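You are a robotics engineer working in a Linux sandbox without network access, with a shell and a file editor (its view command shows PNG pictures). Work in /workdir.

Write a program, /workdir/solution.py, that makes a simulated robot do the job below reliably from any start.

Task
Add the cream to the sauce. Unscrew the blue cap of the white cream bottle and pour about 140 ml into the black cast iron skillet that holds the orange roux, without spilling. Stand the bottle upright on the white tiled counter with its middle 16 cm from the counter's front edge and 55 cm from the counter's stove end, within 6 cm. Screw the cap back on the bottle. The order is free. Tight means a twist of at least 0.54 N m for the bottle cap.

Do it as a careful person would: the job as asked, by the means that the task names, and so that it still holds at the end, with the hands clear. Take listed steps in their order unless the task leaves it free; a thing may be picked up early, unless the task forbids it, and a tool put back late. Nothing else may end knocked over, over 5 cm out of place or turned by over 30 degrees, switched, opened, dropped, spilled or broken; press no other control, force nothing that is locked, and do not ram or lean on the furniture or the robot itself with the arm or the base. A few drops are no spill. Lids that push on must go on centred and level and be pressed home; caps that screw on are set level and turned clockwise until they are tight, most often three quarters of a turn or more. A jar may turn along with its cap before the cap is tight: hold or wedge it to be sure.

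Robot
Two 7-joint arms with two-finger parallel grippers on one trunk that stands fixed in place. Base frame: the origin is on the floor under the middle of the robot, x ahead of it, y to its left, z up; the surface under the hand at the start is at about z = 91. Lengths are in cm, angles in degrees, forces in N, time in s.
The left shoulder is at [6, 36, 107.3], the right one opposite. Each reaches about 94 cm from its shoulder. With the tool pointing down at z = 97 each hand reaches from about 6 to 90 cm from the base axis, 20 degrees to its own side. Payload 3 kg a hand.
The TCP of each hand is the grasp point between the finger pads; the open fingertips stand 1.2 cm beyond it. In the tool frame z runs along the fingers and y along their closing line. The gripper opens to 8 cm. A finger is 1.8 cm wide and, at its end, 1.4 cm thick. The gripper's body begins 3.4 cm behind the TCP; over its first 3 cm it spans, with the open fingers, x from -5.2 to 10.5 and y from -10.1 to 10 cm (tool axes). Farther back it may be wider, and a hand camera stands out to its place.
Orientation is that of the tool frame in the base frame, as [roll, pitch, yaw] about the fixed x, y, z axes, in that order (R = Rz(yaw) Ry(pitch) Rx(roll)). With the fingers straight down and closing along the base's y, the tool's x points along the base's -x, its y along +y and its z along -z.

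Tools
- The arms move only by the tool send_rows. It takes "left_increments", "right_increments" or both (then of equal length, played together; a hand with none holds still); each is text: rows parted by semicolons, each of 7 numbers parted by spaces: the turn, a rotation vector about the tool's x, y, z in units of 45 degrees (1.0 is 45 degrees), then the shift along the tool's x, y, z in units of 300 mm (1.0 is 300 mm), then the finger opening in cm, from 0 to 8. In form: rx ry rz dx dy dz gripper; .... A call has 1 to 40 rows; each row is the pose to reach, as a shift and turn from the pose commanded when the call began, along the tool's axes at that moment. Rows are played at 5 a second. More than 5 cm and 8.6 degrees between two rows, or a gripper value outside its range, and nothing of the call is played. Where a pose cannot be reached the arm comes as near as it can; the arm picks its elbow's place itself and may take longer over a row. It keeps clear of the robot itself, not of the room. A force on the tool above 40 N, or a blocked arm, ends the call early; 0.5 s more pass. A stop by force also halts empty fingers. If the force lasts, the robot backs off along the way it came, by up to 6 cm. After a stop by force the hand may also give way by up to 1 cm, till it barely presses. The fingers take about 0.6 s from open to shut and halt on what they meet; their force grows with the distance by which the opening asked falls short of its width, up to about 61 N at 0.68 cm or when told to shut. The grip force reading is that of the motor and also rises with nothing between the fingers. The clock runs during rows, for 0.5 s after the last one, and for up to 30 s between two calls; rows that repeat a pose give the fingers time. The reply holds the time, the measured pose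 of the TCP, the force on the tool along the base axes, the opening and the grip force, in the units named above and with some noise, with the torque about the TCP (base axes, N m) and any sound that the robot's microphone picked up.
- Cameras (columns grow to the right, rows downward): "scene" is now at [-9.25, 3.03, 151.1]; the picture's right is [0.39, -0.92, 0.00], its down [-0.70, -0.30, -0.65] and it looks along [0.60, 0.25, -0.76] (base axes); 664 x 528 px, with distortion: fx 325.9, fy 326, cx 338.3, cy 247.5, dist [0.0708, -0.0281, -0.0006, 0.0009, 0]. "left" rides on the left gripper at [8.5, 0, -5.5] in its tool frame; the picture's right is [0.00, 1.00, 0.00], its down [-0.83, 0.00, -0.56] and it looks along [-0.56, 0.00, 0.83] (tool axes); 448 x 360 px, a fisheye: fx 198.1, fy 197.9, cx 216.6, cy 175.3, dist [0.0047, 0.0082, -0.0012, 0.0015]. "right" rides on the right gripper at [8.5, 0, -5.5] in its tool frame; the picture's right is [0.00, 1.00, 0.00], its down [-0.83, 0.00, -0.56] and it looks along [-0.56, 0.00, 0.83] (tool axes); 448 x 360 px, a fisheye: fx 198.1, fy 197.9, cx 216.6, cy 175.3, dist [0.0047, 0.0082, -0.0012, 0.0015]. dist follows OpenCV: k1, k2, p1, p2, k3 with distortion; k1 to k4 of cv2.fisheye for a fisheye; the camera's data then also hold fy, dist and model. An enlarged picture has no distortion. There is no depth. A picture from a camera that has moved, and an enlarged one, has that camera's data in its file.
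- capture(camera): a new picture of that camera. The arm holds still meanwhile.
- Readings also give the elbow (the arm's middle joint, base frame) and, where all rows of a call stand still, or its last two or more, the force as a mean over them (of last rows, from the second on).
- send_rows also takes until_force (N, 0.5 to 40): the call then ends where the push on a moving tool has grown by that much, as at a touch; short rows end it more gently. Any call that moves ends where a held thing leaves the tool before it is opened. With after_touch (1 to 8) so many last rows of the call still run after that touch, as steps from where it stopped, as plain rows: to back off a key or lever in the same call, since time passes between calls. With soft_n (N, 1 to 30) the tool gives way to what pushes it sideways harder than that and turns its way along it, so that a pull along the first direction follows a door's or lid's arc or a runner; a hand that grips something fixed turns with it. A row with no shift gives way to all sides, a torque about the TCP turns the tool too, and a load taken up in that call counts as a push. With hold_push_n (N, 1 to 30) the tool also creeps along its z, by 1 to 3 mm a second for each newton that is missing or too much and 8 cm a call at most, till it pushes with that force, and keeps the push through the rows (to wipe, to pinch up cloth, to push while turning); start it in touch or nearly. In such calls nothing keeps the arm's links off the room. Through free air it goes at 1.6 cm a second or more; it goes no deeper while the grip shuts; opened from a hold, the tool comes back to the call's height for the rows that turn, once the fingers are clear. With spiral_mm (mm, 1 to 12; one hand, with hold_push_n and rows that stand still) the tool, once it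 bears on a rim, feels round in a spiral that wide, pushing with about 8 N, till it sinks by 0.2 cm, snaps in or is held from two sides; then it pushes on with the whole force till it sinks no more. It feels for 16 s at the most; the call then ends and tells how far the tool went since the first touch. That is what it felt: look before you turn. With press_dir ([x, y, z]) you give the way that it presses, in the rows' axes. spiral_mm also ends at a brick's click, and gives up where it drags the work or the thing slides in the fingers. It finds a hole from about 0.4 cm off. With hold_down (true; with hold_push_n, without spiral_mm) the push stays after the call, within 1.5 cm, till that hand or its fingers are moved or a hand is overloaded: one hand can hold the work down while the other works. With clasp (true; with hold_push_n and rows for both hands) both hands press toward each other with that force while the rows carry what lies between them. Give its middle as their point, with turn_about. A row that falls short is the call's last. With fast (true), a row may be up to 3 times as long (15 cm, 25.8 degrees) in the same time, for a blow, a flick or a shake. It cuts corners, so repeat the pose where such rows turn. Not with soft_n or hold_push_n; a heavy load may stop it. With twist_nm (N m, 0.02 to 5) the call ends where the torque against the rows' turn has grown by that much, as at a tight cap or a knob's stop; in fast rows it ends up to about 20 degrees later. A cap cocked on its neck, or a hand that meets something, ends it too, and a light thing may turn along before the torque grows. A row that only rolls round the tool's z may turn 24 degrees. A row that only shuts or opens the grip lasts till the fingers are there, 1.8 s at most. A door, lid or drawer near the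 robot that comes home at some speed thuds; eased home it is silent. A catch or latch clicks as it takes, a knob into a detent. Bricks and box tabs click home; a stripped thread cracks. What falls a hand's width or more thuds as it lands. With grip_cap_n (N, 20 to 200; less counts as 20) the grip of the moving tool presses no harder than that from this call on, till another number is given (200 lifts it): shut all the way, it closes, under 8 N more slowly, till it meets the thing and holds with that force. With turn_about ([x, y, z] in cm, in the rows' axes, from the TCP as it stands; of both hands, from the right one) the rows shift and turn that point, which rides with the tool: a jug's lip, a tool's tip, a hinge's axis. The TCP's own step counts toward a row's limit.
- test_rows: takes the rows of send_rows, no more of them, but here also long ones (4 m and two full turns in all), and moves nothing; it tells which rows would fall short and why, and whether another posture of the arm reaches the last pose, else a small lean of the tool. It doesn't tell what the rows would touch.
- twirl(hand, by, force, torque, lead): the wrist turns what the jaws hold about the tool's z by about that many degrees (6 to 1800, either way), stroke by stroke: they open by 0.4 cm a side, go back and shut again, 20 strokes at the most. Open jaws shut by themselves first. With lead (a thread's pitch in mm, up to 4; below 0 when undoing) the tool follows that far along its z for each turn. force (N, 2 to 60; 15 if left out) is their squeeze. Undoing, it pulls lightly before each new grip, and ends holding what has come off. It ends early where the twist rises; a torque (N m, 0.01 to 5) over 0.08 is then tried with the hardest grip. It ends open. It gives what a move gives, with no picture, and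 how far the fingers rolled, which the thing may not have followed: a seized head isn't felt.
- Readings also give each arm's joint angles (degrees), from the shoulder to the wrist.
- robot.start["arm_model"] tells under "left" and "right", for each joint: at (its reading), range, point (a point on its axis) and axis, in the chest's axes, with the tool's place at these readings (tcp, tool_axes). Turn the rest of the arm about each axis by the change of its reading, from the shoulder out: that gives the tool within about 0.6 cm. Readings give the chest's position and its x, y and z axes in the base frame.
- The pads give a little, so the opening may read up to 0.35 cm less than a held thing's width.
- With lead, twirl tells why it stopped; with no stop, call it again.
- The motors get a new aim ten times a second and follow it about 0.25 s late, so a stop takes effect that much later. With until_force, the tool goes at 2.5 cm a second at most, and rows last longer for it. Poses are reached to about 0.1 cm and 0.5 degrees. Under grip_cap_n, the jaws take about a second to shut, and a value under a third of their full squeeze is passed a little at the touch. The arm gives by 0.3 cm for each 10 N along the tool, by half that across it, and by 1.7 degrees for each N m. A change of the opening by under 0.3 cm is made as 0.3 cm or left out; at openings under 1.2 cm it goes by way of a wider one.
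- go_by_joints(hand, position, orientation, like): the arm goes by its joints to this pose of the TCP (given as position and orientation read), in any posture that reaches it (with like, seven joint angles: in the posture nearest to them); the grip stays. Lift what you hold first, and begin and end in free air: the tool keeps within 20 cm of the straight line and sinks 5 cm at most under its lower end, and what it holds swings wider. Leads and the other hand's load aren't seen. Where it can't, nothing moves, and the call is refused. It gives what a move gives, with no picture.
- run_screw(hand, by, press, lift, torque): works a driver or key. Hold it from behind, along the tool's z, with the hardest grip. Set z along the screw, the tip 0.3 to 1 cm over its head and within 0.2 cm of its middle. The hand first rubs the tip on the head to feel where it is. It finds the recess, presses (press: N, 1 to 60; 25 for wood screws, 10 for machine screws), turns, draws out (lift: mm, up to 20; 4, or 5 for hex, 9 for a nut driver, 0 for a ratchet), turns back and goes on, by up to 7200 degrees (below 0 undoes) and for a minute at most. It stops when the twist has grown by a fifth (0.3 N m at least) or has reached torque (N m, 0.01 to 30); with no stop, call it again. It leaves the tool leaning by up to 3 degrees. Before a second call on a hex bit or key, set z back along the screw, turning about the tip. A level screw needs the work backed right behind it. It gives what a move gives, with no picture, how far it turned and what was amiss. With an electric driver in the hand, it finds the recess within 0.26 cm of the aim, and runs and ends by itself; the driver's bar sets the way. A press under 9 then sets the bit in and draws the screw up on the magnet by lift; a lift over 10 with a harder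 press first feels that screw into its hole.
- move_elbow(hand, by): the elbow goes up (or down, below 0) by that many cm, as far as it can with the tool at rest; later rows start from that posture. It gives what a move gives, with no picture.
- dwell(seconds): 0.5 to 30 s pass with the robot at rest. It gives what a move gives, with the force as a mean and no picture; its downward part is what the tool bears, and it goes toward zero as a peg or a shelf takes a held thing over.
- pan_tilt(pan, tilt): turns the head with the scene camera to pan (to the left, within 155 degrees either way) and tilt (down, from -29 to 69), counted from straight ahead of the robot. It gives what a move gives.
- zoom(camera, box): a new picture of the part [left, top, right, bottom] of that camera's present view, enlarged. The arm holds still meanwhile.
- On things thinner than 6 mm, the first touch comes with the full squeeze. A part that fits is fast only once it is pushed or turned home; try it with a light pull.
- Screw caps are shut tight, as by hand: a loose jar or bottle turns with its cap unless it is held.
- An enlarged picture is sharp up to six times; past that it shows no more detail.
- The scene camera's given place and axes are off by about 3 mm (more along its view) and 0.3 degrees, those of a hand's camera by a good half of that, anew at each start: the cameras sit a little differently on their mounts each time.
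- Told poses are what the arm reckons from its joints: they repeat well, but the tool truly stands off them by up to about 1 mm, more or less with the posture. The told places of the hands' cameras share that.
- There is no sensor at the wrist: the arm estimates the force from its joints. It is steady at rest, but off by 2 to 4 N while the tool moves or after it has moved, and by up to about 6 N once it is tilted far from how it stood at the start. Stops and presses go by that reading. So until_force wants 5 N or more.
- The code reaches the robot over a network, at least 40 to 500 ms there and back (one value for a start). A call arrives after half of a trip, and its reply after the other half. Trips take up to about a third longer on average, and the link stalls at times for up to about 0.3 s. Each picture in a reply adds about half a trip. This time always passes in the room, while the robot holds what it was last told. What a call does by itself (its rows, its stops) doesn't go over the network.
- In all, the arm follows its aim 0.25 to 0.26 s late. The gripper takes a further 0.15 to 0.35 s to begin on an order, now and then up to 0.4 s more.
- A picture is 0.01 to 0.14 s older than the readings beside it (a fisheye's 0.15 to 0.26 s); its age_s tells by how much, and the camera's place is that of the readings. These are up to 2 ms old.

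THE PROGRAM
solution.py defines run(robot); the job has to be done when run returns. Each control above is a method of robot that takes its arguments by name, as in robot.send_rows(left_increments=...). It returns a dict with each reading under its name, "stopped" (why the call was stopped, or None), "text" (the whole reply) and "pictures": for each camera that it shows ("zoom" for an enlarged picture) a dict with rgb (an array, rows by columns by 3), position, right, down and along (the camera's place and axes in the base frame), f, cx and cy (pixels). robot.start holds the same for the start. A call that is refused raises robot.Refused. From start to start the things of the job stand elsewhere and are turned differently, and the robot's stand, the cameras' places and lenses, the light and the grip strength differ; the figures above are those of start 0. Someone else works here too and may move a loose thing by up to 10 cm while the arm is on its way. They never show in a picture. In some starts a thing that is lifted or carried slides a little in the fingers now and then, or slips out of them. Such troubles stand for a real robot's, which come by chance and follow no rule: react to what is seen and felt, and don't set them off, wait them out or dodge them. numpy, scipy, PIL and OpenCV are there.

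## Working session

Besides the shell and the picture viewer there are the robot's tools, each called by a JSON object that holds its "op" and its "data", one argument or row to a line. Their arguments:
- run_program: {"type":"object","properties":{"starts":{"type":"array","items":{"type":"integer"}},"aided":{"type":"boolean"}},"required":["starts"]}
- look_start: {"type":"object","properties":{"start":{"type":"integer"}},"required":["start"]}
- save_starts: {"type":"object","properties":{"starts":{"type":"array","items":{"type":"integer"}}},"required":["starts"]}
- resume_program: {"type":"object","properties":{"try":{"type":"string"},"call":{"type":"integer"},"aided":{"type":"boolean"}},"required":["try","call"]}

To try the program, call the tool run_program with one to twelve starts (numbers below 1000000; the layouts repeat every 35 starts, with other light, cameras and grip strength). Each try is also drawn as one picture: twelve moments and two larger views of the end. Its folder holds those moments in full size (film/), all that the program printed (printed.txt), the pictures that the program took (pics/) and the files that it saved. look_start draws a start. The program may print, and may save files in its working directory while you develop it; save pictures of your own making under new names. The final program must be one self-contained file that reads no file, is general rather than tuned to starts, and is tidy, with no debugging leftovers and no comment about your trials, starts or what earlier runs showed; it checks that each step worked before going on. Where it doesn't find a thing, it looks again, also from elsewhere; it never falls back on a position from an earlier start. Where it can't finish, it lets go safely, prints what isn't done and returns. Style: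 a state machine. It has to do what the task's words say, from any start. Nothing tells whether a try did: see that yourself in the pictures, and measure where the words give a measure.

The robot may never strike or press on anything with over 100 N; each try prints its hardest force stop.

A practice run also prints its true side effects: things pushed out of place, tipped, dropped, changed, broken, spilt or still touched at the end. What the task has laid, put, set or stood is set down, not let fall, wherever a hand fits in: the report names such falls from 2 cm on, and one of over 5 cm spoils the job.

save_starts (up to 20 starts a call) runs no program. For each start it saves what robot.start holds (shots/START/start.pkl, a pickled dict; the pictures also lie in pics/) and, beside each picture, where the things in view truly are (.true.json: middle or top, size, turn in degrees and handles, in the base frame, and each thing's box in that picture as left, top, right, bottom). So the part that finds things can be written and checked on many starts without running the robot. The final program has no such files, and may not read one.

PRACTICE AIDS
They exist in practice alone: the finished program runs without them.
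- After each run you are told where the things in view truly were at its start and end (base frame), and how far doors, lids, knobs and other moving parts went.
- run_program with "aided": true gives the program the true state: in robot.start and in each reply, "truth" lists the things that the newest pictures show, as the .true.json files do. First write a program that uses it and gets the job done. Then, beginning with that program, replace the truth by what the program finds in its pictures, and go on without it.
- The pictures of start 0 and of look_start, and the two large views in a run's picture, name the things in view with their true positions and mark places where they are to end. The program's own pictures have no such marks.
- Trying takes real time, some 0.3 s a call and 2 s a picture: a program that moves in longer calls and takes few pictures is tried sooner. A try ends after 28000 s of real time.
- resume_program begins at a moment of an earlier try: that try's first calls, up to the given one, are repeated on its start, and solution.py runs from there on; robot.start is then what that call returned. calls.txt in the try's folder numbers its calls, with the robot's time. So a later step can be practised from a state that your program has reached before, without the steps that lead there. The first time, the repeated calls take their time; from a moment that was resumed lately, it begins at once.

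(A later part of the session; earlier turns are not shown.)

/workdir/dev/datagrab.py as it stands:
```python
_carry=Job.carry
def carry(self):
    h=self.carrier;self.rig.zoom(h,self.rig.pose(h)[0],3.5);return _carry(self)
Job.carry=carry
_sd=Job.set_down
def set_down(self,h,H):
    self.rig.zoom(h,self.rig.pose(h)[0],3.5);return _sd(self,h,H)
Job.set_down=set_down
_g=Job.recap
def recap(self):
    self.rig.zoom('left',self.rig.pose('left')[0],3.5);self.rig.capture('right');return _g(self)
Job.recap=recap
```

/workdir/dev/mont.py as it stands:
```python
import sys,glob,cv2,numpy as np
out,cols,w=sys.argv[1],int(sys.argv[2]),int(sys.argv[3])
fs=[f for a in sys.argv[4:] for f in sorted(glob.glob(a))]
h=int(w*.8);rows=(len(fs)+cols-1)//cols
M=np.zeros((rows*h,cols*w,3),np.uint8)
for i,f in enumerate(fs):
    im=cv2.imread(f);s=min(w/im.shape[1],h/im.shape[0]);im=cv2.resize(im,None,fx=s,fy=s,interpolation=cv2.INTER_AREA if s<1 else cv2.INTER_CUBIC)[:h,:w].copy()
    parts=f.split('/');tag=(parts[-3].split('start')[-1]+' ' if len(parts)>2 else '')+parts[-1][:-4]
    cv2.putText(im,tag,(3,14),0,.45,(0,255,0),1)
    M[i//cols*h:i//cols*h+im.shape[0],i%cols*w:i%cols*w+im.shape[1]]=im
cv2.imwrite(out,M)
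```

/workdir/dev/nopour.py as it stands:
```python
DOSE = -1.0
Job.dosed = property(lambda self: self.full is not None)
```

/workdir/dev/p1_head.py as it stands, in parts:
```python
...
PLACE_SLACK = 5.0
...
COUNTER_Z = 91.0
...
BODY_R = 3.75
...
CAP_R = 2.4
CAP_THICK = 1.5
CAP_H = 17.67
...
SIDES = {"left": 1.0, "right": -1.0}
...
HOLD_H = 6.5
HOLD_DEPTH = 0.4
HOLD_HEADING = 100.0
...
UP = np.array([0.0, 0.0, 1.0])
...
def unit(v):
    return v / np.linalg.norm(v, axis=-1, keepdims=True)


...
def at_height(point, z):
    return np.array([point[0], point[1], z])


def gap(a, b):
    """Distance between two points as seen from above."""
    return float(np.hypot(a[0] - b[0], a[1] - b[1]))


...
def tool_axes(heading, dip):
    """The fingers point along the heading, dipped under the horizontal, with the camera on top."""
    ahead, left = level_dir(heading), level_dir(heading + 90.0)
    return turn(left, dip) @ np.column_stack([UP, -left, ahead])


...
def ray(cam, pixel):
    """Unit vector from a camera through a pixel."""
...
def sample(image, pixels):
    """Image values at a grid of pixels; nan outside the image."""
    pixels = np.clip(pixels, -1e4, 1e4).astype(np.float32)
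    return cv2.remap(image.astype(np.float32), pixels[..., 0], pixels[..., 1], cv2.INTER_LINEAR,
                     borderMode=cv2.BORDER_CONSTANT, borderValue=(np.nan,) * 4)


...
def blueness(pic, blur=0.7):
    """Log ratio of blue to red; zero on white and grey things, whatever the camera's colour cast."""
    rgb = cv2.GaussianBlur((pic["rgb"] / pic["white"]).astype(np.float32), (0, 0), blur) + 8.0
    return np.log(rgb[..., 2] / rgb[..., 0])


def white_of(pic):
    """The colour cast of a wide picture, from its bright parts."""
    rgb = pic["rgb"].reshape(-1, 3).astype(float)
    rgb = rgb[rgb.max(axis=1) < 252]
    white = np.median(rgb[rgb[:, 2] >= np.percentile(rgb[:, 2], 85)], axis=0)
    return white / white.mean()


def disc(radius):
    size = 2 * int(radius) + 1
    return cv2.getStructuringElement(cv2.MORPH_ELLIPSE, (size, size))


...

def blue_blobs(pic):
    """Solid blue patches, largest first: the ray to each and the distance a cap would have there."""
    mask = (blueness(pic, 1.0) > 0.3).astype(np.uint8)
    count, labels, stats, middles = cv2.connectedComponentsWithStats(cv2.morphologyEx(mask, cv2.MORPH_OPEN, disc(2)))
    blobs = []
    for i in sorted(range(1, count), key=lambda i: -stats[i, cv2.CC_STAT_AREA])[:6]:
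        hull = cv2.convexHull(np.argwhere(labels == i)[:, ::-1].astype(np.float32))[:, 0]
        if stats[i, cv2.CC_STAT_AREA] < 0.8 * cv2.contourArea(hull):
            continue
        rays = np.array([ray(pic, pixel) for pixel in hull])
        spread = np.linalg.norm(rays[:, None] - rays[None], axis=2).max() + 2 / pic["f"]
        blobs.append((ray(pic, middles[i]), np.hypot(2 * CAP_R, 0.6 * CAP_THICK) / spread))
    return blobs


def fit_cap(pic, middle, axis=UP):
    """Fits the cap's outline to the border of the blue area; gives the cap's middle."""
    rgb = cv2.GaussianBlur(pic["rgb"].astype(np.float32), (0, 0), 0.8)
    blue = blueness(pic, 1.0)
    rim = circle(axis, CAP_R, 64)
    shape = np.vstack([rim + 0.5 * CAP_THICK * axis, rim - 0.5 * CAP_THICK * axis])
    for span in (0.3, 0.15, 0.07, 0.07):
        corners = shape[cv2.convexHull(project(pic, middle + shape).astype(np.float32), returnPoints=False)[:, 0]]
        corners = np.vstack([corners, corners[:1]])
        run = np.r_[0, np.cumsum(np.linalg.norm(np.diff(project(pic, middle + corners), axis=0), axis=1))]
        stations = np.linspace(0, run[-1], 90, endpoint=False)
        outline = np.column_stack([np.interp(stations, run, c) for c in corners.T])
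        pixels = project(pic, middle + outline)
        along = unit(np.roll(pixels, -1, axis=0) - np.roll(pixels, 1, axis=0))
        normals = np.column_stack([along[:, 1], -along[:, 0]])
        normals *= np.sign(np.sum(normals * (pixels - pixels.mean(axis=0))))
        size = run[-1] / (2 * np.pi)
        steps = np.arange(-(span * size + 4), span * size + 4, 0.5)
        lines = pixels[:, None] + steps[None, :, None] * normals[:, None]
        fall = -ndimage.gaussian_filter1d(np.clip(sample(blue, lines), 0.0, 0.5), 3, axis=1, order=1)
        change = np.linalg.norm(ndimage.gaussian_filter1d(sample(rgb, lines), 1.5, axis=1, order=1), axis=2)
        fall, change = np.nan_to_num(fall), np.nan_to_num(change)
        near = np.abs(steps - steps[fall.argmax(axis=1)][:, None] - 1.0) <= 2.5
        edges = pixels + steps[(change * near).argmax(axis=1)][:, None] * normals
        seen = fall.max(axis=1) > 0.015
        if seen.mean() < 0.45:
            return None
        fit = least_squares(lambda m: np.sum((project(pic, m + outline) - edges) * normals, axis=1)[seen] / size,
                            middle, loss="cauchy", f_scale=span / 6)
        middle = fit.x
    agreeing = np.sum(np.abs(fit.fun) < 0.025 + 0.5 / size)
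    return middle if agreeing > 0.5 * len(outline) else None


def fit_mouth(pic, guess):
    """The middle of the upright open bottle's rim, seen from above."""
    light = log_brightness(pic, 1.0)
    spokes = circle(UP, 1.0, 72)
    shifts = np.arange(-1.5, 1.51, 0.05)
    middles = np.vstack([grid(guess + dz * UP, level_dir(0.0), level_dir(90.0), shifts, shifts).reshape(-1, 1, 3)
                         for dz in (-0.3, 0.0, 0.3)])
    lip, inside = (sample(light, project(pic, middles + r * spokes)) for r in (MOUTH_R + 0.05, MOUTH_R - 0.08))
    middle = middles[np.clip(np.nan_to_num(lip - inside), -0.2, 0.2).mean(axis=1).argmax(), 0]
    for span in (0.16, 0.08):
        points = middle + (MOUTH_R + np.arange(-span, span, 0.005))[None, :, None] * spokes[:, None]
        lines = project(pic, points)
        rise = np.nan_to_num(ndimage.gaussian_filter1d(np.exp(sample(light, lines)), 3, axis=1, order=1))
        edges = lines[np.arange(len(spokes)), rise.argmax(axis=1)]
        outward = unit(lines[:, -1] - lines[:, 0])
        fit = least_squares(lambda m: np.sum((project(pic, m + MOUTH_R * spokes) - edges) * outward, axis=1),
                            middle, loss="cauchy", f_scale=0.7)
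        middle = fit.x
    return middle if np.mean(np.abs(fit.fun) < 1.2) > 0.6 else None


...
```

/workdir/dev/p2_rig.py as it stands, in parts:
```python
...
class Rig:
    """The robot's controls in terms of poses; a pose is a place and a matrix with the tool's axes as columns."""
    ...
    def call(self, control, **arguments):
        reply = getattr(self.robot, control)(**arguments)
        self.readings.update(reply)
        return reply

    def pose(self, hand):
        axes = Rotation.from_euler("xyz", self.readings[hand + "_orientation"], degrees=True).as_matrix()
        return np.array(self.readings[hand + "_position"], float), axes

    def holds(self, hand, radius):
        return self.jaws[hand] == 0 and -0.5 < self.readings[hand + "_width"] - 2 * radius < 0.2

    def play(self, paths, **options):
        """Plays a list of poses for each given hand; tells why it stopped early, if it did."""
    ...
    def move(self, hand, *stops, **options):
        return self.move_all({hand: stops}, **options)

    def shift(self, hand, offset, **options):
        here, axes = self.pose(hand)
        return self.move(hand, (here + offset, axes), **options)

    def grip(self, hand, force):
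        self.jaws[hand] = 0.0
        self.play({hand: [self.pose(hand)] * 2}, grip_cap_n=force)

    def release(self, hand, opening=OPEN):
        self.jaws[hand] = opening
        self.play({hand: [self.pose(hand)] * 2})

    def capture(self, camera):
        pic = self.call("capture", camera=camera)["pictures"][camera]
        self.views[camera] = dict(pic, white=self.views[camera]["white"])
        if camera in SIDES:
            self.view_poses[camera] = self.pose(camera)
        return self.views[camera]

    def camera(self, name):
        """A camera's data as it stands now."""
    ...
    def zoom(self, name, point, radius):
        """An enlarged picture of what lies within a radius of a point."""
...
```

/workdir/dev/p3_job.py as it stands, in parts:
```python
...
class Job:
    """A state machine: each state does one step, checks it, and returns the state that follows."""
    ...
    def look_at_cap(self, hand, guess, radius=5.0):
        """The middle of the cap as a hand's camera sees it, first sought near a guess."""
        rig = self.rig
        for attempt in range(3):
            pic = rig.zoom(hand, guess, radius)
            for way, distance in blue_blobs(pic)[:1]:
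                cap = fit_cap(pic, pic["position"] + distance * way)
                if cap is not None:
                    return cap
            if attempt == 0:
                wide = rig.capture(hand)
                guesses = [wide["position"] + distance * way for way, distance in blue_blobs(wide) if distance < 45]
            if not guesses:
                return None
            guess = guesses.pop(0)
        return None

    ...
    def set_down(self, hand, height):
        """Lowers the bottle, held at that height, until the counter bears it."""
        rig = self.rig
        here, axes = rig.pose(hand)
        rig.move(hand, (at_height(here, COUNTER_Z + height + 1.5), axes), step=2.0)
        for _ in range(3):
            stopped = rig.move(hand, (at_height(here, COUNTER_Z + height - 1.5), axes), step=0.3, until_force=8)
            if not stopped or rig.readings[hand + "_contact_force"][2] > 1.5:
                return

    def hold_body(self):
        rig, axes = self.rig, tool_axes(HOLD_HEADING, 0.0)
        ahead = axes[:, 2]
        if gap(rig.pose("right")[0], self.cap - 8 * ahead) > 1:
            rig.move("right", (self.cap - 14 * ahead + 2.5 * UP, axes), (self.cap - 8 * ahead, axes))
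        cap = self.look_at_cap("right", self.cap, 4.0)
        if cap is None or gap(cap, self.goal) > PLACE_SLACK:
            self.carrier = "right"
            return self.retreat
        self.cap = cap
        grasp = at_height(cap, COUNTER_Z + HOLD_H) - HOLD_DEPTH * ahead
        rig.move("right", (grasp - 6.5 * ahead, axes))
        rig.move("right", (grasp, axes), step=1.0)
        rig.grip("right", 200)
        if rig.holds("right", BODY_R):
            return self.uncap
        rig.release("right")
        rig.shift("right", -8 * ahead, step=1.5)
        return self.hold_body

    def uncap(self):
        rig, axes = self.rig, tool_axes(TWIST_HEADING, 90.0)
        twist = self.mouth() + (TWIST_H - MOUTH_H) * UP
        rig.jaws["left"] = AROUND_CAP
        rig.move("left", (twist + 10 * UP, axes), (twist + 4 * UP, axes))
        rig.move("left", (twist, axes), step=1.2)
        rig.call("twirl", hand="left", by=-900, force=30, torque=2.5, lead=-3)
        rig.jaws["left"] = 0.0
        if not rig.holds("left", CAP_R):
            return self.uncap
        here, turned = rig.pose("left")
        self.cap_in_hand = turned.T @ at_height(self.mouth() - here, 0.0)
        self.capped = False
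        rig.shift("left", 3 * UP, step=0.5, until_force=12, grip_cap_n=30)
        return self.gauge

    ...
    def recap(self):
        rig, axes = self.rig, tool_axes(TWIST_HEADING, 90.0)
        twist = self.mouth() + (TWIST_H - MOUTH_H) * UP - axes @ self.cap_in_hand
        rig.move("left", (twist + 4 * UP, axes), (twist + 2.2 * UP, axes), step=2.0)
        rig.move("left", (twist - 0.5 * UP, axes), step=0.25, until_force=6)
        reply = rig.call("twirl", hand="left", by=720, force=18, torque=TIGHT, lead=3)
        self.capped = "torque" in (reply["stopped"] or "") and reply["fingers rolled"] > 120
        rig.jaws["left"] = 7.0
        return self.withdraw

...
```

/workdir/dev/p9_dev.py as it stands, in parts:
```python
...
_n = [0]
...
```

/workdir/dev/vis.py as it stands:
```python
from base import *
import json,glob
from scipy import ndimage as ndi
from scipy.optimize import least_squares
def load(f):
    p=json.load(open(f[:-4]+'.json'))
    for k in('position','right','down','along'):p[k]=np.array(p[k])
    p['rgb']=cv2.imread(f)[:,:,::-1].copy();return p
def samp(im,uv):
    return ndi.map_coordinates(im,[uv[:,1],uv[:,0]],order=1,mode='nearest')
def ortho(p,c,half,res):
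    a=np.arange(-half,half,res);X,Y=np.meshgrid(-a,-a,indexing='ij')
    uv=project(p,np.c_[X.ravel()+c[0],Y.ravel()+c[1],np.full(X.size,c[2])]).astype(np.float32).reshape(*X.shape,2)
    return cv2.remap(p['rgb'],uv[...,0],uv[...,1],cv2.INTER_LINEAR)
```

```bash
cd /workdir; python3 dev/mont.py tmp/a.png 5 310 'runs/013_start1/pics/0[0-9][0-9]_zoom.png' 'runs/013_start6/pics/00[0-9]_zoom.png' 'runs/013_start1/pics/0[1-9]*_right.png'
```

```text
(no output)
```

View /workdir/tmp/a.png

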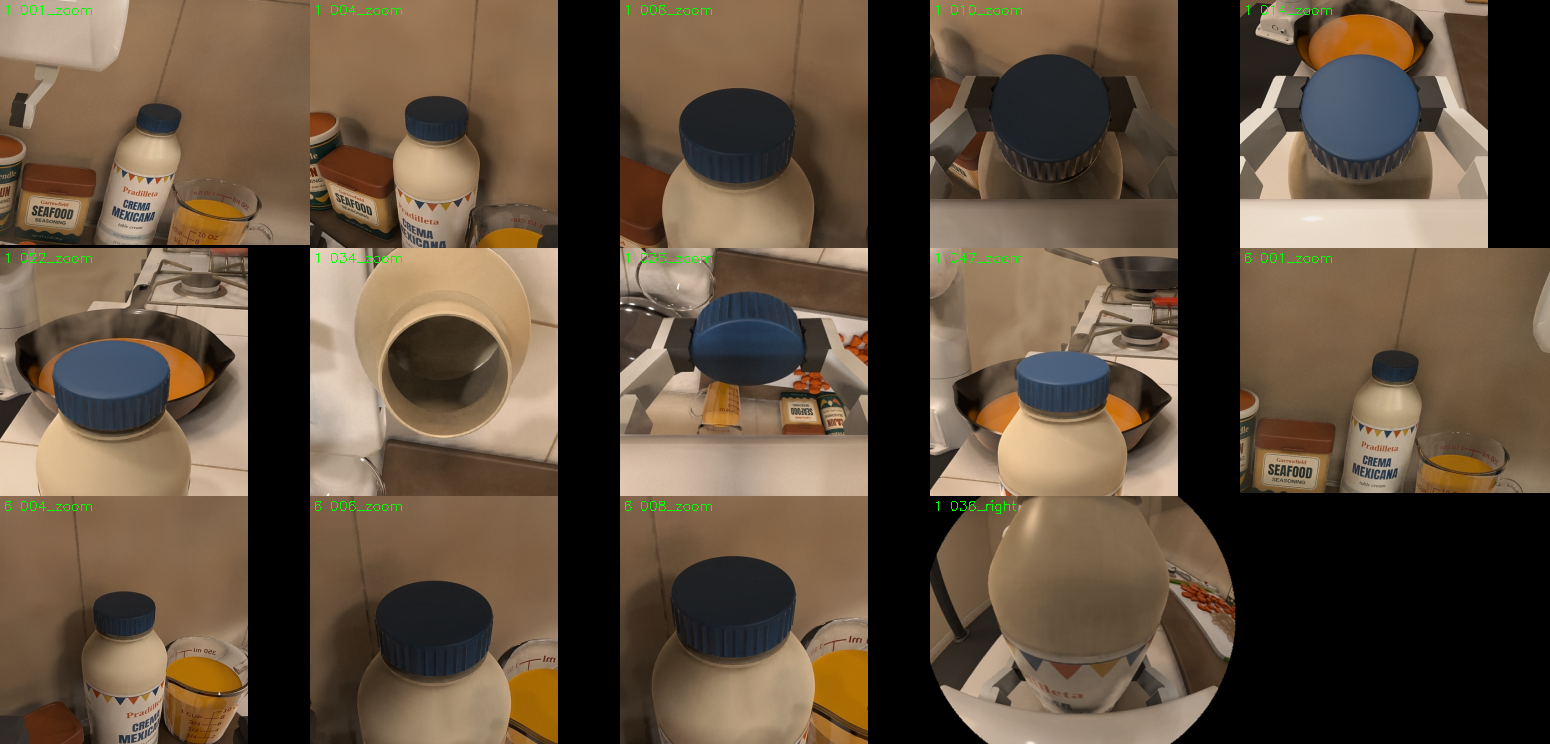

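```bash
cd /workdir/dev; cat > t10.py <<'E'
from p1_head import *
from vis import load
np.set_printoptions(precision=2,suppress=True,linewidth=200)
ims=[]
for r,n,c in [(1,4,'right'),(1,6,'right'),(1,10,'right'),(1,14,'right'),(1,22,'right'),(1,35,'left'),(6,4,'left'),(6,6,'left')]:
    p=load(f'../runs/013_start{r}/pics/{n:03d}_zoom.png');p['white']=white_of(load(f'../runs/013_start{r}/pics/000_{c}.png'));print(p['white'],p['rgb'].shape)
    ims.append(cv2.applyColorMap(np.clip(blueness(p,1.)*128+100,0,255).astype(np.uint8),cv2.COLORMAP_JET))
cv2.imwrite('../tmp/a.png',np.vstack([np.hstack(ims[:4]),np.hstack(ims[4:])]))
E
python3 t10.py
```

```text
[1.13 1.   0.88] (448, 448, 3)
[1.13 1.   0.88] (448, 448, 3)
[1.13 1.   0.88] (448, 448, 3)
[1.13 1.   0.88] (448, 448, 3)
[1.13 1.   0.88] (448, 448, 3)
[1.12 0.99 0.89] (448, 448, 3)
[1.11 1.   0.9 ] (448, 448, 3)
[1.11 1.   0.9 ] (448, 448, 3)
```

View /workdir/tmp/a.png

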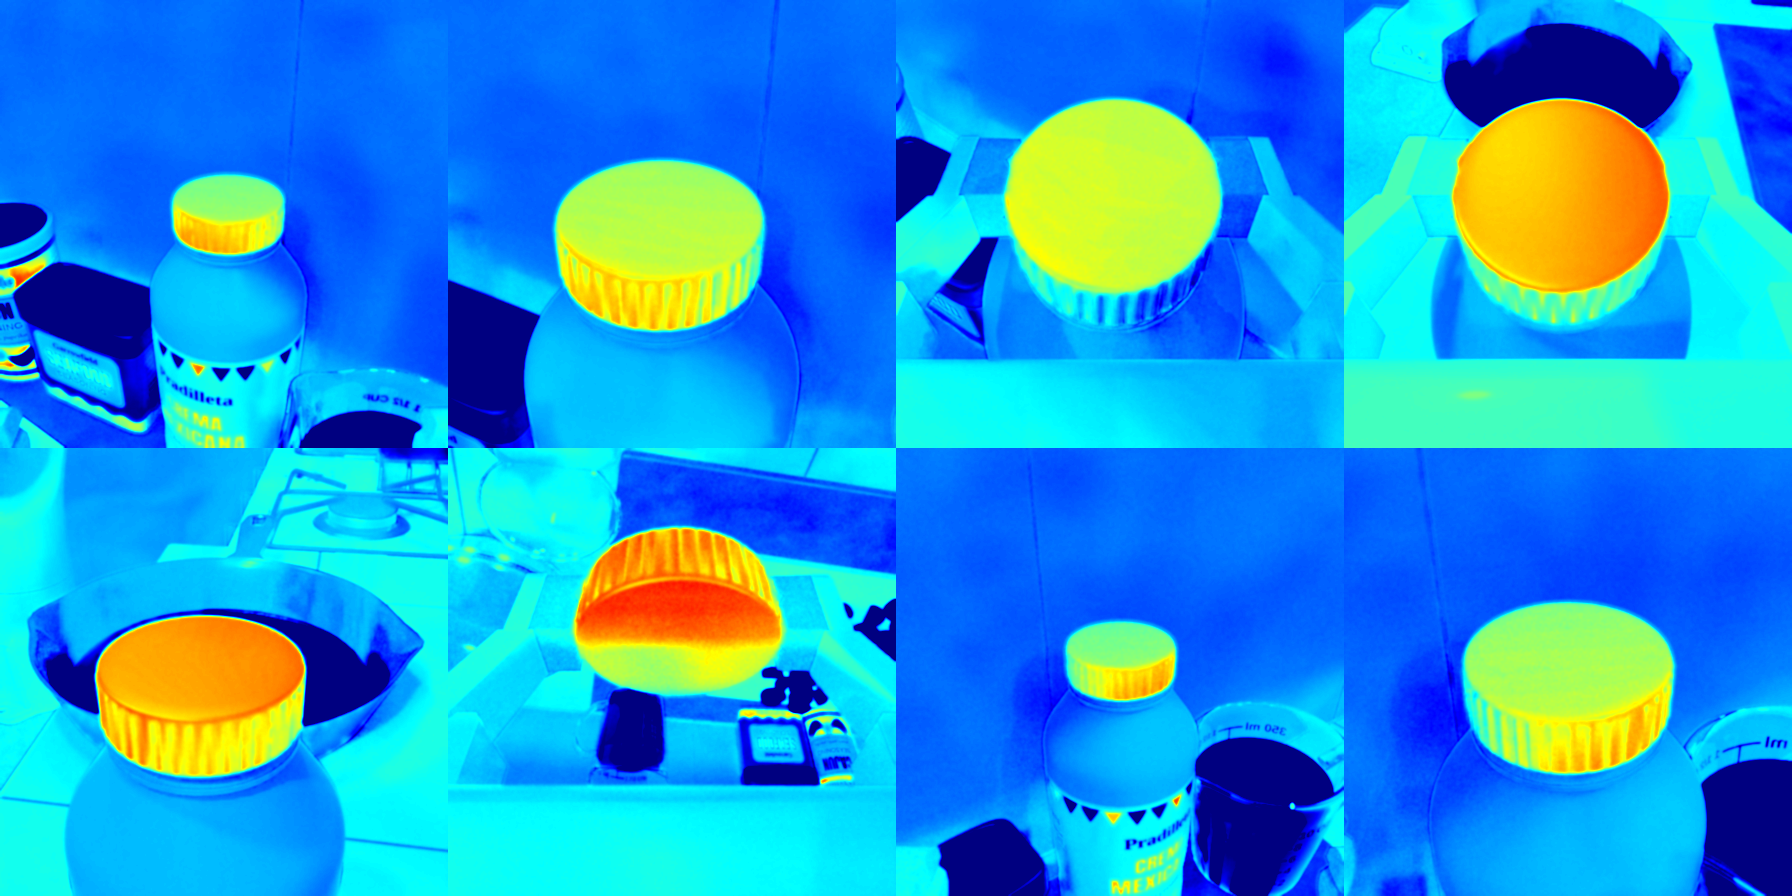

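```bash
cd /workdir/dev; python3 - <<'E'
s=open('p1_head.py').read()
a=s.index('def blue_blobs');b=s.index('def fit_cap')
s=s[:a]+'''def blue_blobs(pic):
    """Solid blue patches: the ray to each and the distance that a cap would have there."""
    blue = blueness(pic, 1.0)
    for threshold in (0.17, 0.35, 0.0):
        mask = cv2.morphologyEx((blue > threshold).astype(np.uint8), cv2.MORPH_OPEN, disc(2))
        outlines, _ = cv2.findContours(mask, cv2.RETR_EXTERNAL, cv2.CHAIN_APPROX_SIMPLE)
        for outline in sorted(outlines, key=cv2.contourArea, reverse=True)[:3]:
            hull = cv2.convexHull(outline)[:, 0]
            if cv2.contourArea(outline) > max(0.85 * cv2.contourArea(hull), 0.05 * cv2.arcLength(hull, True)**2):
                rays = np.array([ray(pic, pixel) for pixel in hull])
                spread = np.linalg.norm(rays[:, None] - rays[None], axis=2).max() + 1 / pic["f"]
                middle = (hull.min(axis=0) + hull.max(axis=0)) / 2
                yield ray(pic, middle), np.hypot(2 * CAP_R, 0.6 * CAP_THICK) / spread


'''+s[b:]
s=s.replace('''    shape = np.vstack([rim + 0.5 * CAP_THICK * axis, rim - 0.5 * CAP_THICK * axis])
''','''    shape = np.vstack([0.97 * rim + 0.5 * CAP_THICK * axis, rim + 0.4 * CAP_THICK * axis])
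    if unit(pic["position"] - middle) @ axis < 0.75:  # from higher up its side mirrors too much to look blue
        shape = np.vstack([shape, rim - 0.5 * CAP_THICK * axis])
''').replace("np.clip(sample(blue, lines), 0.0, 0.5)","np.clip(sample(blue, lines), -0.25, 0.6)")
s=s.replace('''def fit_mouth''','''def find_cap(pic, axis=UP):
    """The middle of the cap in an enlarged picture of a hand's camera."""
    for way, distance in blue_blobs(pic):
        cap = fit_cap(pic, pic["position"] + distance * way, axis) if 6 < distance < 45 else None
        if cap is not None:
            return cap
    return None


def fit_mouth''')
s=s.replace("    return middle if agreeing","    DBG.append(agreeing.item())\n    return middle if agreeing")+"DBG=[]\n"
open('p1_head.py','w').write(s)
s=open('p3_job.py').read()
s=s.replace('''            pic = rig.zoom(hand, guess, radius)
            for way, distance in blue_blobs(pic)[:1]:
                cap = fit_cap(pic, pic["position"] + distance * way)
                if cap is not None:
                    return cap
''','''            cap = find_cap(rig.zoom(hand, guess, radius))
            if cap is not None:
                return cap
''')
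s=s.replace('''            if not stopped or rig.readings[hand + "_contact_force"][2] > 1.5:
''','''            if not stopped or rig.pose(hand)[0][2] < COUNTER_Z + height + 0.3:
''')
s=s.replace('''        reply = rig.call("twirl", hand="left", by=720''','''        if rig.pose("left")[0][2] > twist[2] + 0.95:
            rig.play({"left": [rig.pose("left")] * 3}, hold_push_n=6, spiral_mm=4)
        reply = rig.call("twirl", hand="left", by=720''')
open('p3_job.py','w').write(s)
s=open('p9_dev.py').read()
s+='''
import pickle as _pk, sys as _sys
_zoom = Rig.zoom
def _z(self, name, point, radius):
    p = _zoom(self, name, point, radius)
    f = _sys._getframe(1)
    _pk.dump(dict(pic=p, name=name, point=point, who=(f.f_code.co_name, f.f_back.f_code.co_name), poses={h: self.pose(h) for h in SIDES}, truth={t["name"]: t for t in self.readings.get("truth", [])}), open("z_%03d.pkl" % _n[0], "wb"))
    return p
Rig.zoom = _z
'''
open('p9_dev.py','w').write(s)
E
cat > t10.py <<'E'
from p1_head import *
from vis import load
np.set_printoptions(precision=2,suppress=True,linewidth=200)
for r,n,c,t in [(1,4,'right',[92.6,-2.9,109.9]),(1,6,'right',[92.6,-2.9,109.9]),(1,10,'right',[92.7,-3,109.9]),(1,14,'right',[37.8,-15.9,113.5]),(1,22,'right',[37.5,-16.1,108.7]),(1,35,'left',[42,-15.5,113.3]),(6,4,'left',[92.6,7.1,109.9]),(6,6,'left',[92.6,7.1,109.9])]:
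    p=load(f'../runs/013_start{r}/pics/{n:03d}_zoom.png');p['white']=white_of(load(f'../runs/013_start{r}/pics/000_{c}.png'))
    f=find_cap(p);print(r,n,None if f is None else f-t,DBG);DBG.clear()
E
python3 t10.py;cat p1_head.py p2_rig.py p3_job.py p9_dev.py nopour.py datagrab.py > ../solution.py
```

```text
1 4 [ 0.1  -0.22  0.2 ] [81]
1 6 [ 0.05 -0.2   0.17] [89]
1 10 [-0.01 -0.11  0.14] [88]
1 14 [ 0.14 -0.32  0.12] [82]
1 22 [ 0.14 -0.3   0.19] [89]
1 35 [ 0.08  0.04 -0.17] [76]
6 4 [ 0.16 -0.34  0.02] [87]
6 6 [ 0.05 -0.34 -0.02] [89]
```

```bash
cd /workdir/dev; python3 - <<'E'
s=open('p3_job.py').read()
a=s.index('    def hold_body');b=s.index('    def uncap')
s=s[:a]+'''    def hold_body(self):
        rig = self.rig
        views = [tool_axes(HOLD_HEADING + 55, 0.0), tool_axes(HOLD_HEADING, 0.0)]
        seen = []
        for axes in views:
            rig.move("right", (self.cap - 11 * axes[:, 2] + 2 * UP, axes))
            seen.append(self.look_at_cap("right", self.cap, 4.0))
            if seen[-1] is None or gap(seen[-1], self.goal) > PLACE_SLACK:
                self.carrier = "right"
                return self.retreat
            self.cap = at_height(seen[-1], COUNTER_Z + CAP_H)
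        # The camera's mounting error turns with the hand, so two views from different sides reveal it.
        error = np.r_[0, np.linalg.solve((views[1] - views[0])[:2, 1:], (seen[1] - seen[0])[:2])]
        if np.linalg.norm(error) > 0.9:
            return self.hold_body
        self.cap -= axes @ error
        ahead = axes[:, 2]
        grasp = at_height(self.cap, COUNTER_Z + HOLD_H) - HOLD_DEPTH * ahead
        rig.move("right", (grasp - 6 * ahead, axes))
        rig.move("right", (grasp, axes), step=1.0)
        rig.grip("right", 200)
        if rig.holds("right", BODY_R):
            return self.uncap
        rig.release("right")
        rig.shift("right", -8 * ahead, step=1.5)
        return self.hold_body

'''+s[b:]
s=s.replace('''        rig.move("left", (twist, axes), step=1.2)
''','''        self.look_at_cap("left", self.cap, 4.0)
        rig.move("left", (twist, axes), step=1.2)
''').replace("height + 0.3:","height + 0.5:")
open('p3_job.py','w').write(s)
E
sed -i 's/^HOLD_DEPTH = .*/HOLD_DEPTH = 0.45/' p1_head.py
cat > datagrab.py <<'E'
_sd=Job.set_down
def set_down(self,h,H):
    self.rig.capture(h);return _sd(self,h,H)
Job.set_down=set_down
_g=Job.recap
def recap(self):
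    find_cap(self.rig.zoom('left',self.rig.pose('left')[0],3.5));return _g(self)
Job.recap=recap
_p=Job.pour
def pour(self):
    self.rig.capture('right');return _p(self)
Job.pour=pour
_c2=Rig.call
def _c3(self,control,**k):
    if control=='dwell': self.zoom('scene',self.pose('right')[0]+self.pose('right')[1][:,0]*9,16)
    r=_c2(self,control,**k)
    if control=='dwell': self.zoom('scene',self.pose('right')[0]+self.pose('right')[1][:,0]*9,16);self.capture('right')
    return r
Rig.call=_c3
E
cat p1_head.py p2_rig.py p3_job.py p9_dev.py datagrab.py > ../solution.py
```

```text
(no output)
```

{"op": "run_program", "data": {
  "starts": [6,3,2,4,7,26],
  "aided": true
}}

```text
start 6: the program ran to its end; ended at 204 s after 109 calls; force stops 0; side effects: crema is still touched; crema/cap is still touched; picture: runs/014_start6/film.png
truly, at the start (base frame, cm): crema bottle middle [92.6, 7.1, 101.2], turned -86.0 degrees; cast iron skillet middle [33.3, 20.8, 93.5], turned 85.0 degrees; front counter top [35.0, -32.0, 91.0], turned -90.0 degrees; prep bowl middle [55.9, -13.5, 93.2], turned -90.0 degrees; sausage slice middle [69.8, 26.2, 94.7], turned -47.0 degrees; sausage slice middle [67.9, 24.9, 94.1], turned -156.0 degrees; sausage slice middle [64.5, 22.7, 93.5], turned -23.0 degrees; sausage slice middle [67.2, 24.5, 93.4], turned 44.0 degrees; sausage half slice middle [66.1, 20.6, 93.4], turned 100.0 degrees; sausage slice middle [68.8, 20.3, 94.1], turned 3.0 degrees; sausage slice middle [67.6, 28.6, 93.4], turned 111.0 degrees; sausage slice middle [70.2, 23.1, 94.2], turned -64.0 degrees; sausage slice middle [72.7, 23.9, 94.9], turned -114.0 degrees; sausage slice middle [71.5, 29.2, 94.1], turned 70.0 degrees; sausage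 half slice middle [65.6, 16.2, 93.5], turned -178.0 degrees; sausage slice middle [72.4, 26.0, 94.2], turned 162.0 degrees
truly, at the end (base frame, cm): crema bottle middle [37.6, -5.2, 100.1], turned -130.0 degrees; cast iron skillet middle [33.3, 20.8, 93.5], turned 85.0 degrees; front counter top [35.0, -32.0, 91.0], turned -90.0 degrees; bottle cap middle [44.4, -3.8, 113.2], turned -144.0 degrees; prep bowl middle [55.9, -13.5, 93.2], turned -90.0 degrees; prep bowl middle [55.5, -29.2, 93.2], turned -60.0 degrees; garlic clove middle [56.5, -28.4, 91.9], turned 120.0 degrees; garlic clove middle [55.7, -30.4, 91.9], turned 0.0 degrees; shrimp piece middle [68.1, 1.9, 93.6], turned -61.0 degrees; shrimp piece middle [67.4, 4.2, 93.5], turned -102.0 degrees; shrimp piece middle [68.6, 4.3, 94.5], turned -121.0 degrees; shrimp piece middle [68.3, 6.1, 93.6], turned 176.0 degrees; shrimp piece middle [67.8, 7.8, 93.5], turned 176.0 degrees; shrimp piece middle [70.2, 1.2, 93.6], turned -115.0 degrees; shrimp piece middle [67.0, 9.5, 93.6], turned 179.0 degrees; shrimp piece middle [70.9, 2.4, 94.4], turned -104.0 degrees
truly, parts that move: cooker dial turns from 0 (shut) to 120 (open) degrees: 0 at the start, 0 to 0 on the way, 0 at the end; top drawer slides from 0 (shut) to 475 (open) mm: 0 at the start, 0 to 0 on the way, 0 at the end
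Stopped: the step 'gauge' keeps failing
Poured about 109 ml.
Not done: pouring the cream.
Not done: screwing the cap on.
Not done: standing the bottle at its place.

start 3: the program ran to its end; ended at 215 s after 79 calls; force stops 0; side effects: none; picture: runs/014_start3/film.png
truly, at the start (base frame, cm): crema bottle middle [87.6, 2.1, 101.2], turned -86.0 degrees; cast iron skillet middle [29.5, 15.9, 93.5], turned -83.0 degrees; front counter top [30.0, -37.0, 91.0], turned -90.0 degrees; dish cupboard light button middle [68.3, -10.2, 140.6], slid to -0.0 (shut 0.0, open 0.2); prep bowl middle [50.9, -18.5, 93.2], turned -90.0 degrees; pasta bowl middle [66.4, -25.3, 94.5], turned -90.0 degrees; pasta bowl middle [66.4, -25.3, 93.3], turned -90.0 degrees; shrimp piece middle [63.1, -3.1, 93.6], turned -61.0 degrees; shrimp piece middle [65.9, -2.6, 94.4], turned -104.0 degrees; shrimp piece middle [65.2, -3.8, 93.6], turned -115.0 degrees; shrimp piece middle [63.6, -0.7, 94.5], turned -121.0 degrees; prep bowl middle [50.5, -34.2, 93.2], turned -60.0 degrees; shrimp piece middle [62.4, -0.8, 93.5], turned -102.0 degrees; shrimp piece middle [68.0, -3.6, 93.6], turned -179.0 degrees; garlic clove middle [51.5, -33.4, 91.9], turned 120.0 degrees; shrimp piece middle [67.7, -0.9, 94.4], turned 179.0 degrees
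truly, at the end (base frame, cm): crema bottle middle [31.8, -11.1, 100.0], turned -124.0 degrees; cast iron skillet middle [29.5, 15.9, 93.5], turned -83.0 degrees; front counter top [30.0, -37.0, 91.0], turned -90.0 degrees; bottle cap middle [31.8, -11.1, 108.7], turned -33.0 degrees; garlic clove middle [49.4, -33.8, 91.9], turned -120.0 degrees; prep bowl middle [50.5, -34.2, 93.2], turned -60.0 degrees; prep bowl middle [50.9, -18.5, 93.2], turned -90.0 degrees; garlic clove middle [50.7, -35.4, 91.9], turned 0.0 degrees; garlic clove middle [51.5, -33.4, 91.9], turned 120.0 degrees; pasta bowl middle [66.4, -25.3, 94.5], turned -90.0 degrees; pasta bowl middle [66.4, -25.3, 93.3], turned -90.0 degrees; cooker dial middle [61.8, -47.4, 97.7], turned to 0.0 degrees (shut 0.0, open 120.0); sausage slice middle [64.1, 27.1, 93.4], turned -173.0 degrees; sausage slice middle [62.6, 23.6, 93.4], turned 111.0 degrees; sausage slice middle [59.5, 17.7, 93.5], turned -23.0 degrees; sausage slice middle [62.9, 19.9, 94.1], turned -156.0 degrees
truly, parts that move: dish cupboard light button slides from 0 (shut) to 2 (open) mm: -0 at the start, -0 to -0 on the way, -0 at the end; cooker dial turns from 0 (shut) to 120 (open) degrees: 0 at the start, 0 to 0 on the way, 0 at the end; top drawer slides from 0 (shut) to 475 (open) mm: 0 at the start, 0 to 0 on the way, 0 at the end
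Poured about 135 ml.

start 2: the program ran to its end; ended at 200 s after 72 calls; force stops 0; side effects: none; picture: runs/014_start2/film.png
truly, at the start (base frame, cm): crema bottle middle [92.6, -2.9, 101.2], turned -86.0 degrees; cast iron skillet middle [34.5, 12.4, 93.5], turned 88.0 degrees; front counter top [35.0, -42.0, 91.0], turned -90.0 degrees; sausage slice middle [69.8, 16.2, 94.7], turned -47.0 degrees; sausage slice middle [67.9, 14.9, 94.1], turned -156.0 degrees; sausage slice middle [67.6, 18.6, 93.4], turned 111.0 degrees; sausage slice middle [69.1, 22.1, 93.4], turned -173.0 degrees; sausage slice middle [71.5, 19.2, 94.1], turned 70.0 degrees; sausage slice middle [67.2, 14.5, 93.4], turned 44.0 degrees; sausage slice middle [64.5, 12.7, 93.5], turned -23.0 degrees; sausage slice middle [70.9, 19.5, 93.4], turned -148.0 degrees; sausage slice middle [72.7, 13.9, 94.9], turned -114.0 degrees; sausage slice middle [72.4, 16.0, 94.2], turned 162.0 degrees; sausage slice middle [70.2, 13.1, 94.2], turned -64.0 degrees; sausage slice middle [74.9, 22.1, 94.1], turned -89.0 degrees; sausage slice middle [68.8, 10.3, 94.1], turned 3.0 degrees
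truly, at the end (base frame, cm): crema bottle middle [37.2, -16.4, 100.0], turned -17.0 degrees; cast iron skillet middle [34.5, 12.4, 93.5], turned 88.0 degrees; front counter top [35.0, -42.0, 91.0], turned -90.0 degrees; bottle cap middle [37.2, -16.4, 108.7], turned 71.0 degrees; garlic clove middle [54.4, -38.8, 91.9], turned -120.0 degrees; prep bowl middle [55.5, -39.2, 93.2], turned -60.0 degrees; prep bowl middle [55.9, -23.5, 93.2], turned -90.0 degrees; garlic clove middle [55.7, -40.4, 91.9], turned 0.0 degrees; garlic clove middle [56.5, -38.4, 91.9], turned 120.0 degrees; pasta bowl middle [71.4, -30.3, 94.5], turned -90.0 degrees; cooker dial middle [66.8, -52.4, 97.7], turned to 0.0 degrees (shut 0.0, open 120.0); pasta bowl middle [71.4, -30.3, 93.3], turned -90.0 degrees; burner grate middle [43.0, 56.5, 90.9], turned -90.0 degrees; shrimp piece middle [68.1, -8.1, 93.6], turned -61.0 degrees; shrimp piece middle [67.4, -5.8, 93.5], turned -102.0 degrees; shrimp piece middle [70.2, -8.8, 93.6], turned -115.0 degrees
truly, parts that move: cooker dial turns from 0 (shut) to 120 (open) degrees: 0 at the start, 0 to 0 on the way, 0 at the end
Poured about 133 ml.

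start 4: the program ran to its end; ended at 177 s after 94 calls; force stops 0; side effects: crema is still touched; crema/cap is still touched; picture: runs/014_start4/film.png
truly, at the start (base frame, cm): crema bottle middle [92.6, -7.9, 101.2], turned -86.0 degrees; cast iron skillet middle [33.9, 9.3, 93.5], turned 92.0 degrees; front counter top [35.0, -47.0, 91.0], turned -90.0 degrees; prep bowl middle [55.9, -28.5, 93.2], turned -90.0 degrees; prep bowl middle [55.5, -44.2, 93.2], turned -60.0 degrees; garlic clove middle [54.4, -43.8, 91.9], turned -120.0 degrees; garlic clove middle [56.5, -43.4, 91.9], turned 120.0 degrees; garlic clove middle [55.7, -45.4, 91.9], turned 0.0 degrees; pasta bowl middle [71.4, -35.3, 94.5], turned -90.0 degrees; pasta bowl middle [71.4, -35.3, 93.3], turned -90.0 degrees; shrimp piece middle [68.1, -13.1, 93.6], turned -61.0 degrees; sausage slice middle [64.5, 7.7, 93.5], turned -23.0 degrees; shrimp piece middle [68.6, -10.7, 94.5], turned -121.0 degrees; shrimp piece middle [67.4, -10.8, 93.5], turned -102.0 degrees; shrimp piece middle [70.2, -13.8, 93.6], turned -115.0 degrees; shrimp piece middle [70.9, -12.6, 94.4], turned -104.0 degrees
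truly, at the end (base frame, cm): crema bottle middle [37.6, -20.3, 100.1], turned -17.0 degrees; cast iron skillet middle [33.9, 9.3, 93.5], turned 92.0 degrees; front counter top [35.0, -47.0, 91.0], turned -90.0 degrees; bottle cap middle [44.5, -18.9, 114.0], turned -16.0 degrees; prep bowl middle [55.9, -28.5, 93.2], turned -90.0 degrees; prep bowl middle [55.5, -44.2, 93.2], turned -60.0 degrees; garlic clove middle [55.7, -45.4, 91.9], turned 0.0 degrees; shrimp piece middle [68.1, -13.1, 93.6], turned -61.0 degrees; shrimp piece middle [67.4, -10.8, 93.5], turned -102.0 degrees; shrimp piece middle [68.6, -10.7, 94.5], turned -121.0 degrees; shrimp piece middle [68.3, -8.9, 93.6], turned 176.0 degrees; shrimp piece middle [67.8, -7.2, 93.5], turned 176.0 degrees; shrimp piece middle [67.0, -5.5, 93.6], turned 179.0 degrees; shrimp piece middle [70.9, -12.6, 94.4], turned -104.0 degrees; shrimp piece middle [69.6, -8.2, 94.4], turned -173.0 degrees; shrimp piece middle [69.1, -6.2, 94.4], turned -86.0 degrees
truly, parts that move: cooker dial turns from 0 (shut) to 120 (open) degrees: 0 at the start, 0 to 0 on the way, 0 at the end
Stopped: the step 'gauge' keeps failing
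Poured about 0 ml.
Not done: pouring the cream.
Not done: screwing the cap on.
Not done: standing the bottle at its place.

start 7: the program ran to its end; ended at 192 s after 89 calls; force stops 0; side effects: crema is still touched; crema/cap is still touched; picture: runs/014_start7/film.png
truly, at the start (base frame, cm): crema bottle middle [92.6, 2.1, 101.2], turned -86.0 degrees; cast iron skillet middle [35.6, 25.7, 93.5], turned 94.0 degrees; front counter top [35.0, -37.0, 91.0], turned -90.0 degrees; prep bowl middle [55.9, -18.5, 93.2], turned -90.0 degrees; prep bowl middle [55.5, -34.2, 93.2], turned -60.0 degrees; garlic clove middle [54.4, -33.8, 91.9], turned -120.0 degrees; garlic clove middle [56.5, -33.4, 91.9], turned 120.0 degrees; garlic clove middle [55.7, -35.4, 91.9], turned 0.0 degrees; pasta bowl middle [71.4, -25.3, 94.5], turned -90.0 degrees; pasta bowl middle [71.4, -25.3, 93.3], turned -90.0 degrees; cooker dial middle [66.8, -47.4, 97.7], turned to 0.0 degrees (shut 0.0, open 120.0)
truly, at the end (base frame, cm): crema bottle middle [38.4, -9.0, 100.1], turned -131.0 degrees; cast iron skillet middle [35.6, 25.7, 93.5], turned 94.0 degrees; front counter top [35.0, -37.0, 91.0], turned -90.0 degrees; bottle cap middle [45.5, -7.7, 113.4], turned -146.0 degrees; prep bowl middle [55.9, -18.5, 93.2], turned -90.0 degrees; prep bowl middle [55.5, -34.2, 93.2], turned -60.0 degrees; shrimp piece middle [67.4, -0.8, 93.5], turned -102.0 degrees; shrimp piece middle [68.1, -3.1, 93.6], turned -61.0 degrees; shrimp piece middle [68.6, -0.7, 94.5], turned -121.0 degrees; shrimp piece middle [68.3, 1.1, 93.6], turned 176.0 degrees; shrimp piece middle [67.8, 2.8, 93.5], turned 176.0 degrees; shrimp piece middle [67.0, 4.5, 93.6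], turned 179.0 degrees; shrimp piece middle [70.2, -3.8, 93.6], turned -115.0 degrees; shrimp piece middle [69.6, 1.8, 94.4], turned -173.0 degrees; shrimp piece middle [70.9, -2.6, 94.4], turned -104.0 degrees; shrimp piece middle [69.1, 3.8, 94.4], turned -86.0 degrees
truly, parts that move: cooker dial turns from 0 (shut) to 120 (open) degrees: 0 at the start, 0 to 0 on the way, 0 at the end; top drawer slides from 0 (shut) to 475 (open) mm: 0 at the start, 0 to 0 on the way, 0 at the end
Stopped: the step 'gauge' keeps failing
Poured about 0 ml.
Not done: pouring the cream.
Not done: screwing the cap on.
Not done: standing the bottle at its place.

start 26: the program ran to its end; ended at 325 s after 147 calls; force stops 0; side effects: crema is still touched; crema/cap is still touched; picture: runs/014_start26/film.png
truly, at the start (base frame, cm): crema bottle middle [92.6, -12.9, 101.2], turned -86.0 degrees; cast iron skillet middle [36.5, 8.4, 93.5], turned 90.0 degrees; front counter top [35.0, -52.0, 91.0], turned -90.0 degrees; sausage slice middle [67.6, 8.6, 93.4], turned 111.0 degrees; sausage slice middle [69.1, 12.1, 93.4], turned -173.0 degrees; sausage slice middle [67.9, 4.9, 94.1], turned -156.0 degrees; sausage slice middle [64.5, 2.6, 93.5], turned -23.0 degrees; sausage slice middle [69.8, 6.1, 94.7], turned -47.0 degrees; sausage slice middle [67.2, 4.5, 93.4], turned 44.0 degrees; sausage slice middle [71.5, 9.1, 94.1], turned 70.0 degrees; sausage slice middle [70.9, 9.5, 93.4], turned -148.0 degrees; sausage half slice middle [66.1, 0.6, 93.4], turned 100.0 degrees; sausage slice middle [70.2, 3.1, 94.2], turned -64.0 degrees; sausage slice middle [73.7, 13.4, 93.4], turned 53.0 degrees; sausage slice middle [72.4, 6.0, 94.2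], turned 162.0 degrees; sausage slice middle [72.7, 3.8, 94.9], turned -114.0 degrees
truly, at the end (base frame, cm): crema bottle middle [38.2, -24.5, 100.1], turned -6.0 degrees; cast iron skillet middle [36.5, 8.4, 93.5], turned 90.0 degrees; front counter top [35.0, -52.0, 91.0], turned -90.0 degrees; bottle cap middle [45.2, -23.8, 114.2], turned -16.0 degrees; prep bowl middle [55.9, -33.5, 93.2], turned -90.0 degrees; prep bowl middle [55.5, -49.2, 93.2], turned -60.0 degrees; garlic clove middle [56.4, -48.4, 91.9], turned 120.0 degrees; garlic clove middle [55.7, -50.4, 91.9], turned 0.0 degrees; shrimp piece middle [68.1, -18.1, 93.6], turned -61.0 degrees; shrimp piece middle [67.4, -15.9, 93.5], turned -102.0 degrees; shrimp piece middle [68.6, -15.8, 94.5], turned -121.0 degrees; shrimp piece middle [68.3, -13.9, 93.6], turned 176.0 degrees; shrimp piece middle [67.8, -12.2, 93.5], turned 176.0 degrees; shrimp piece middle [67.0, -10.5, 93.6], turned 179.0 degrees; shrimp piece middle [70.2, -18.8, 93.6], turned -115.0 degrees; shrimp piece middle [69.6, -16.1, 93.6], turned -123.0 degrees
truly, parts that move: top drawer slides from 0 (shut) to 475 (open) mm: 0 at the start, 0 to 0 on the way, 0 at the end
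Stopped: the step 'gauge' keeps failing
Poured about 98 ml.
Not done: pouring the cream.
Not done: screwing the cap on.
Not done: standing the bottle at its place.
```

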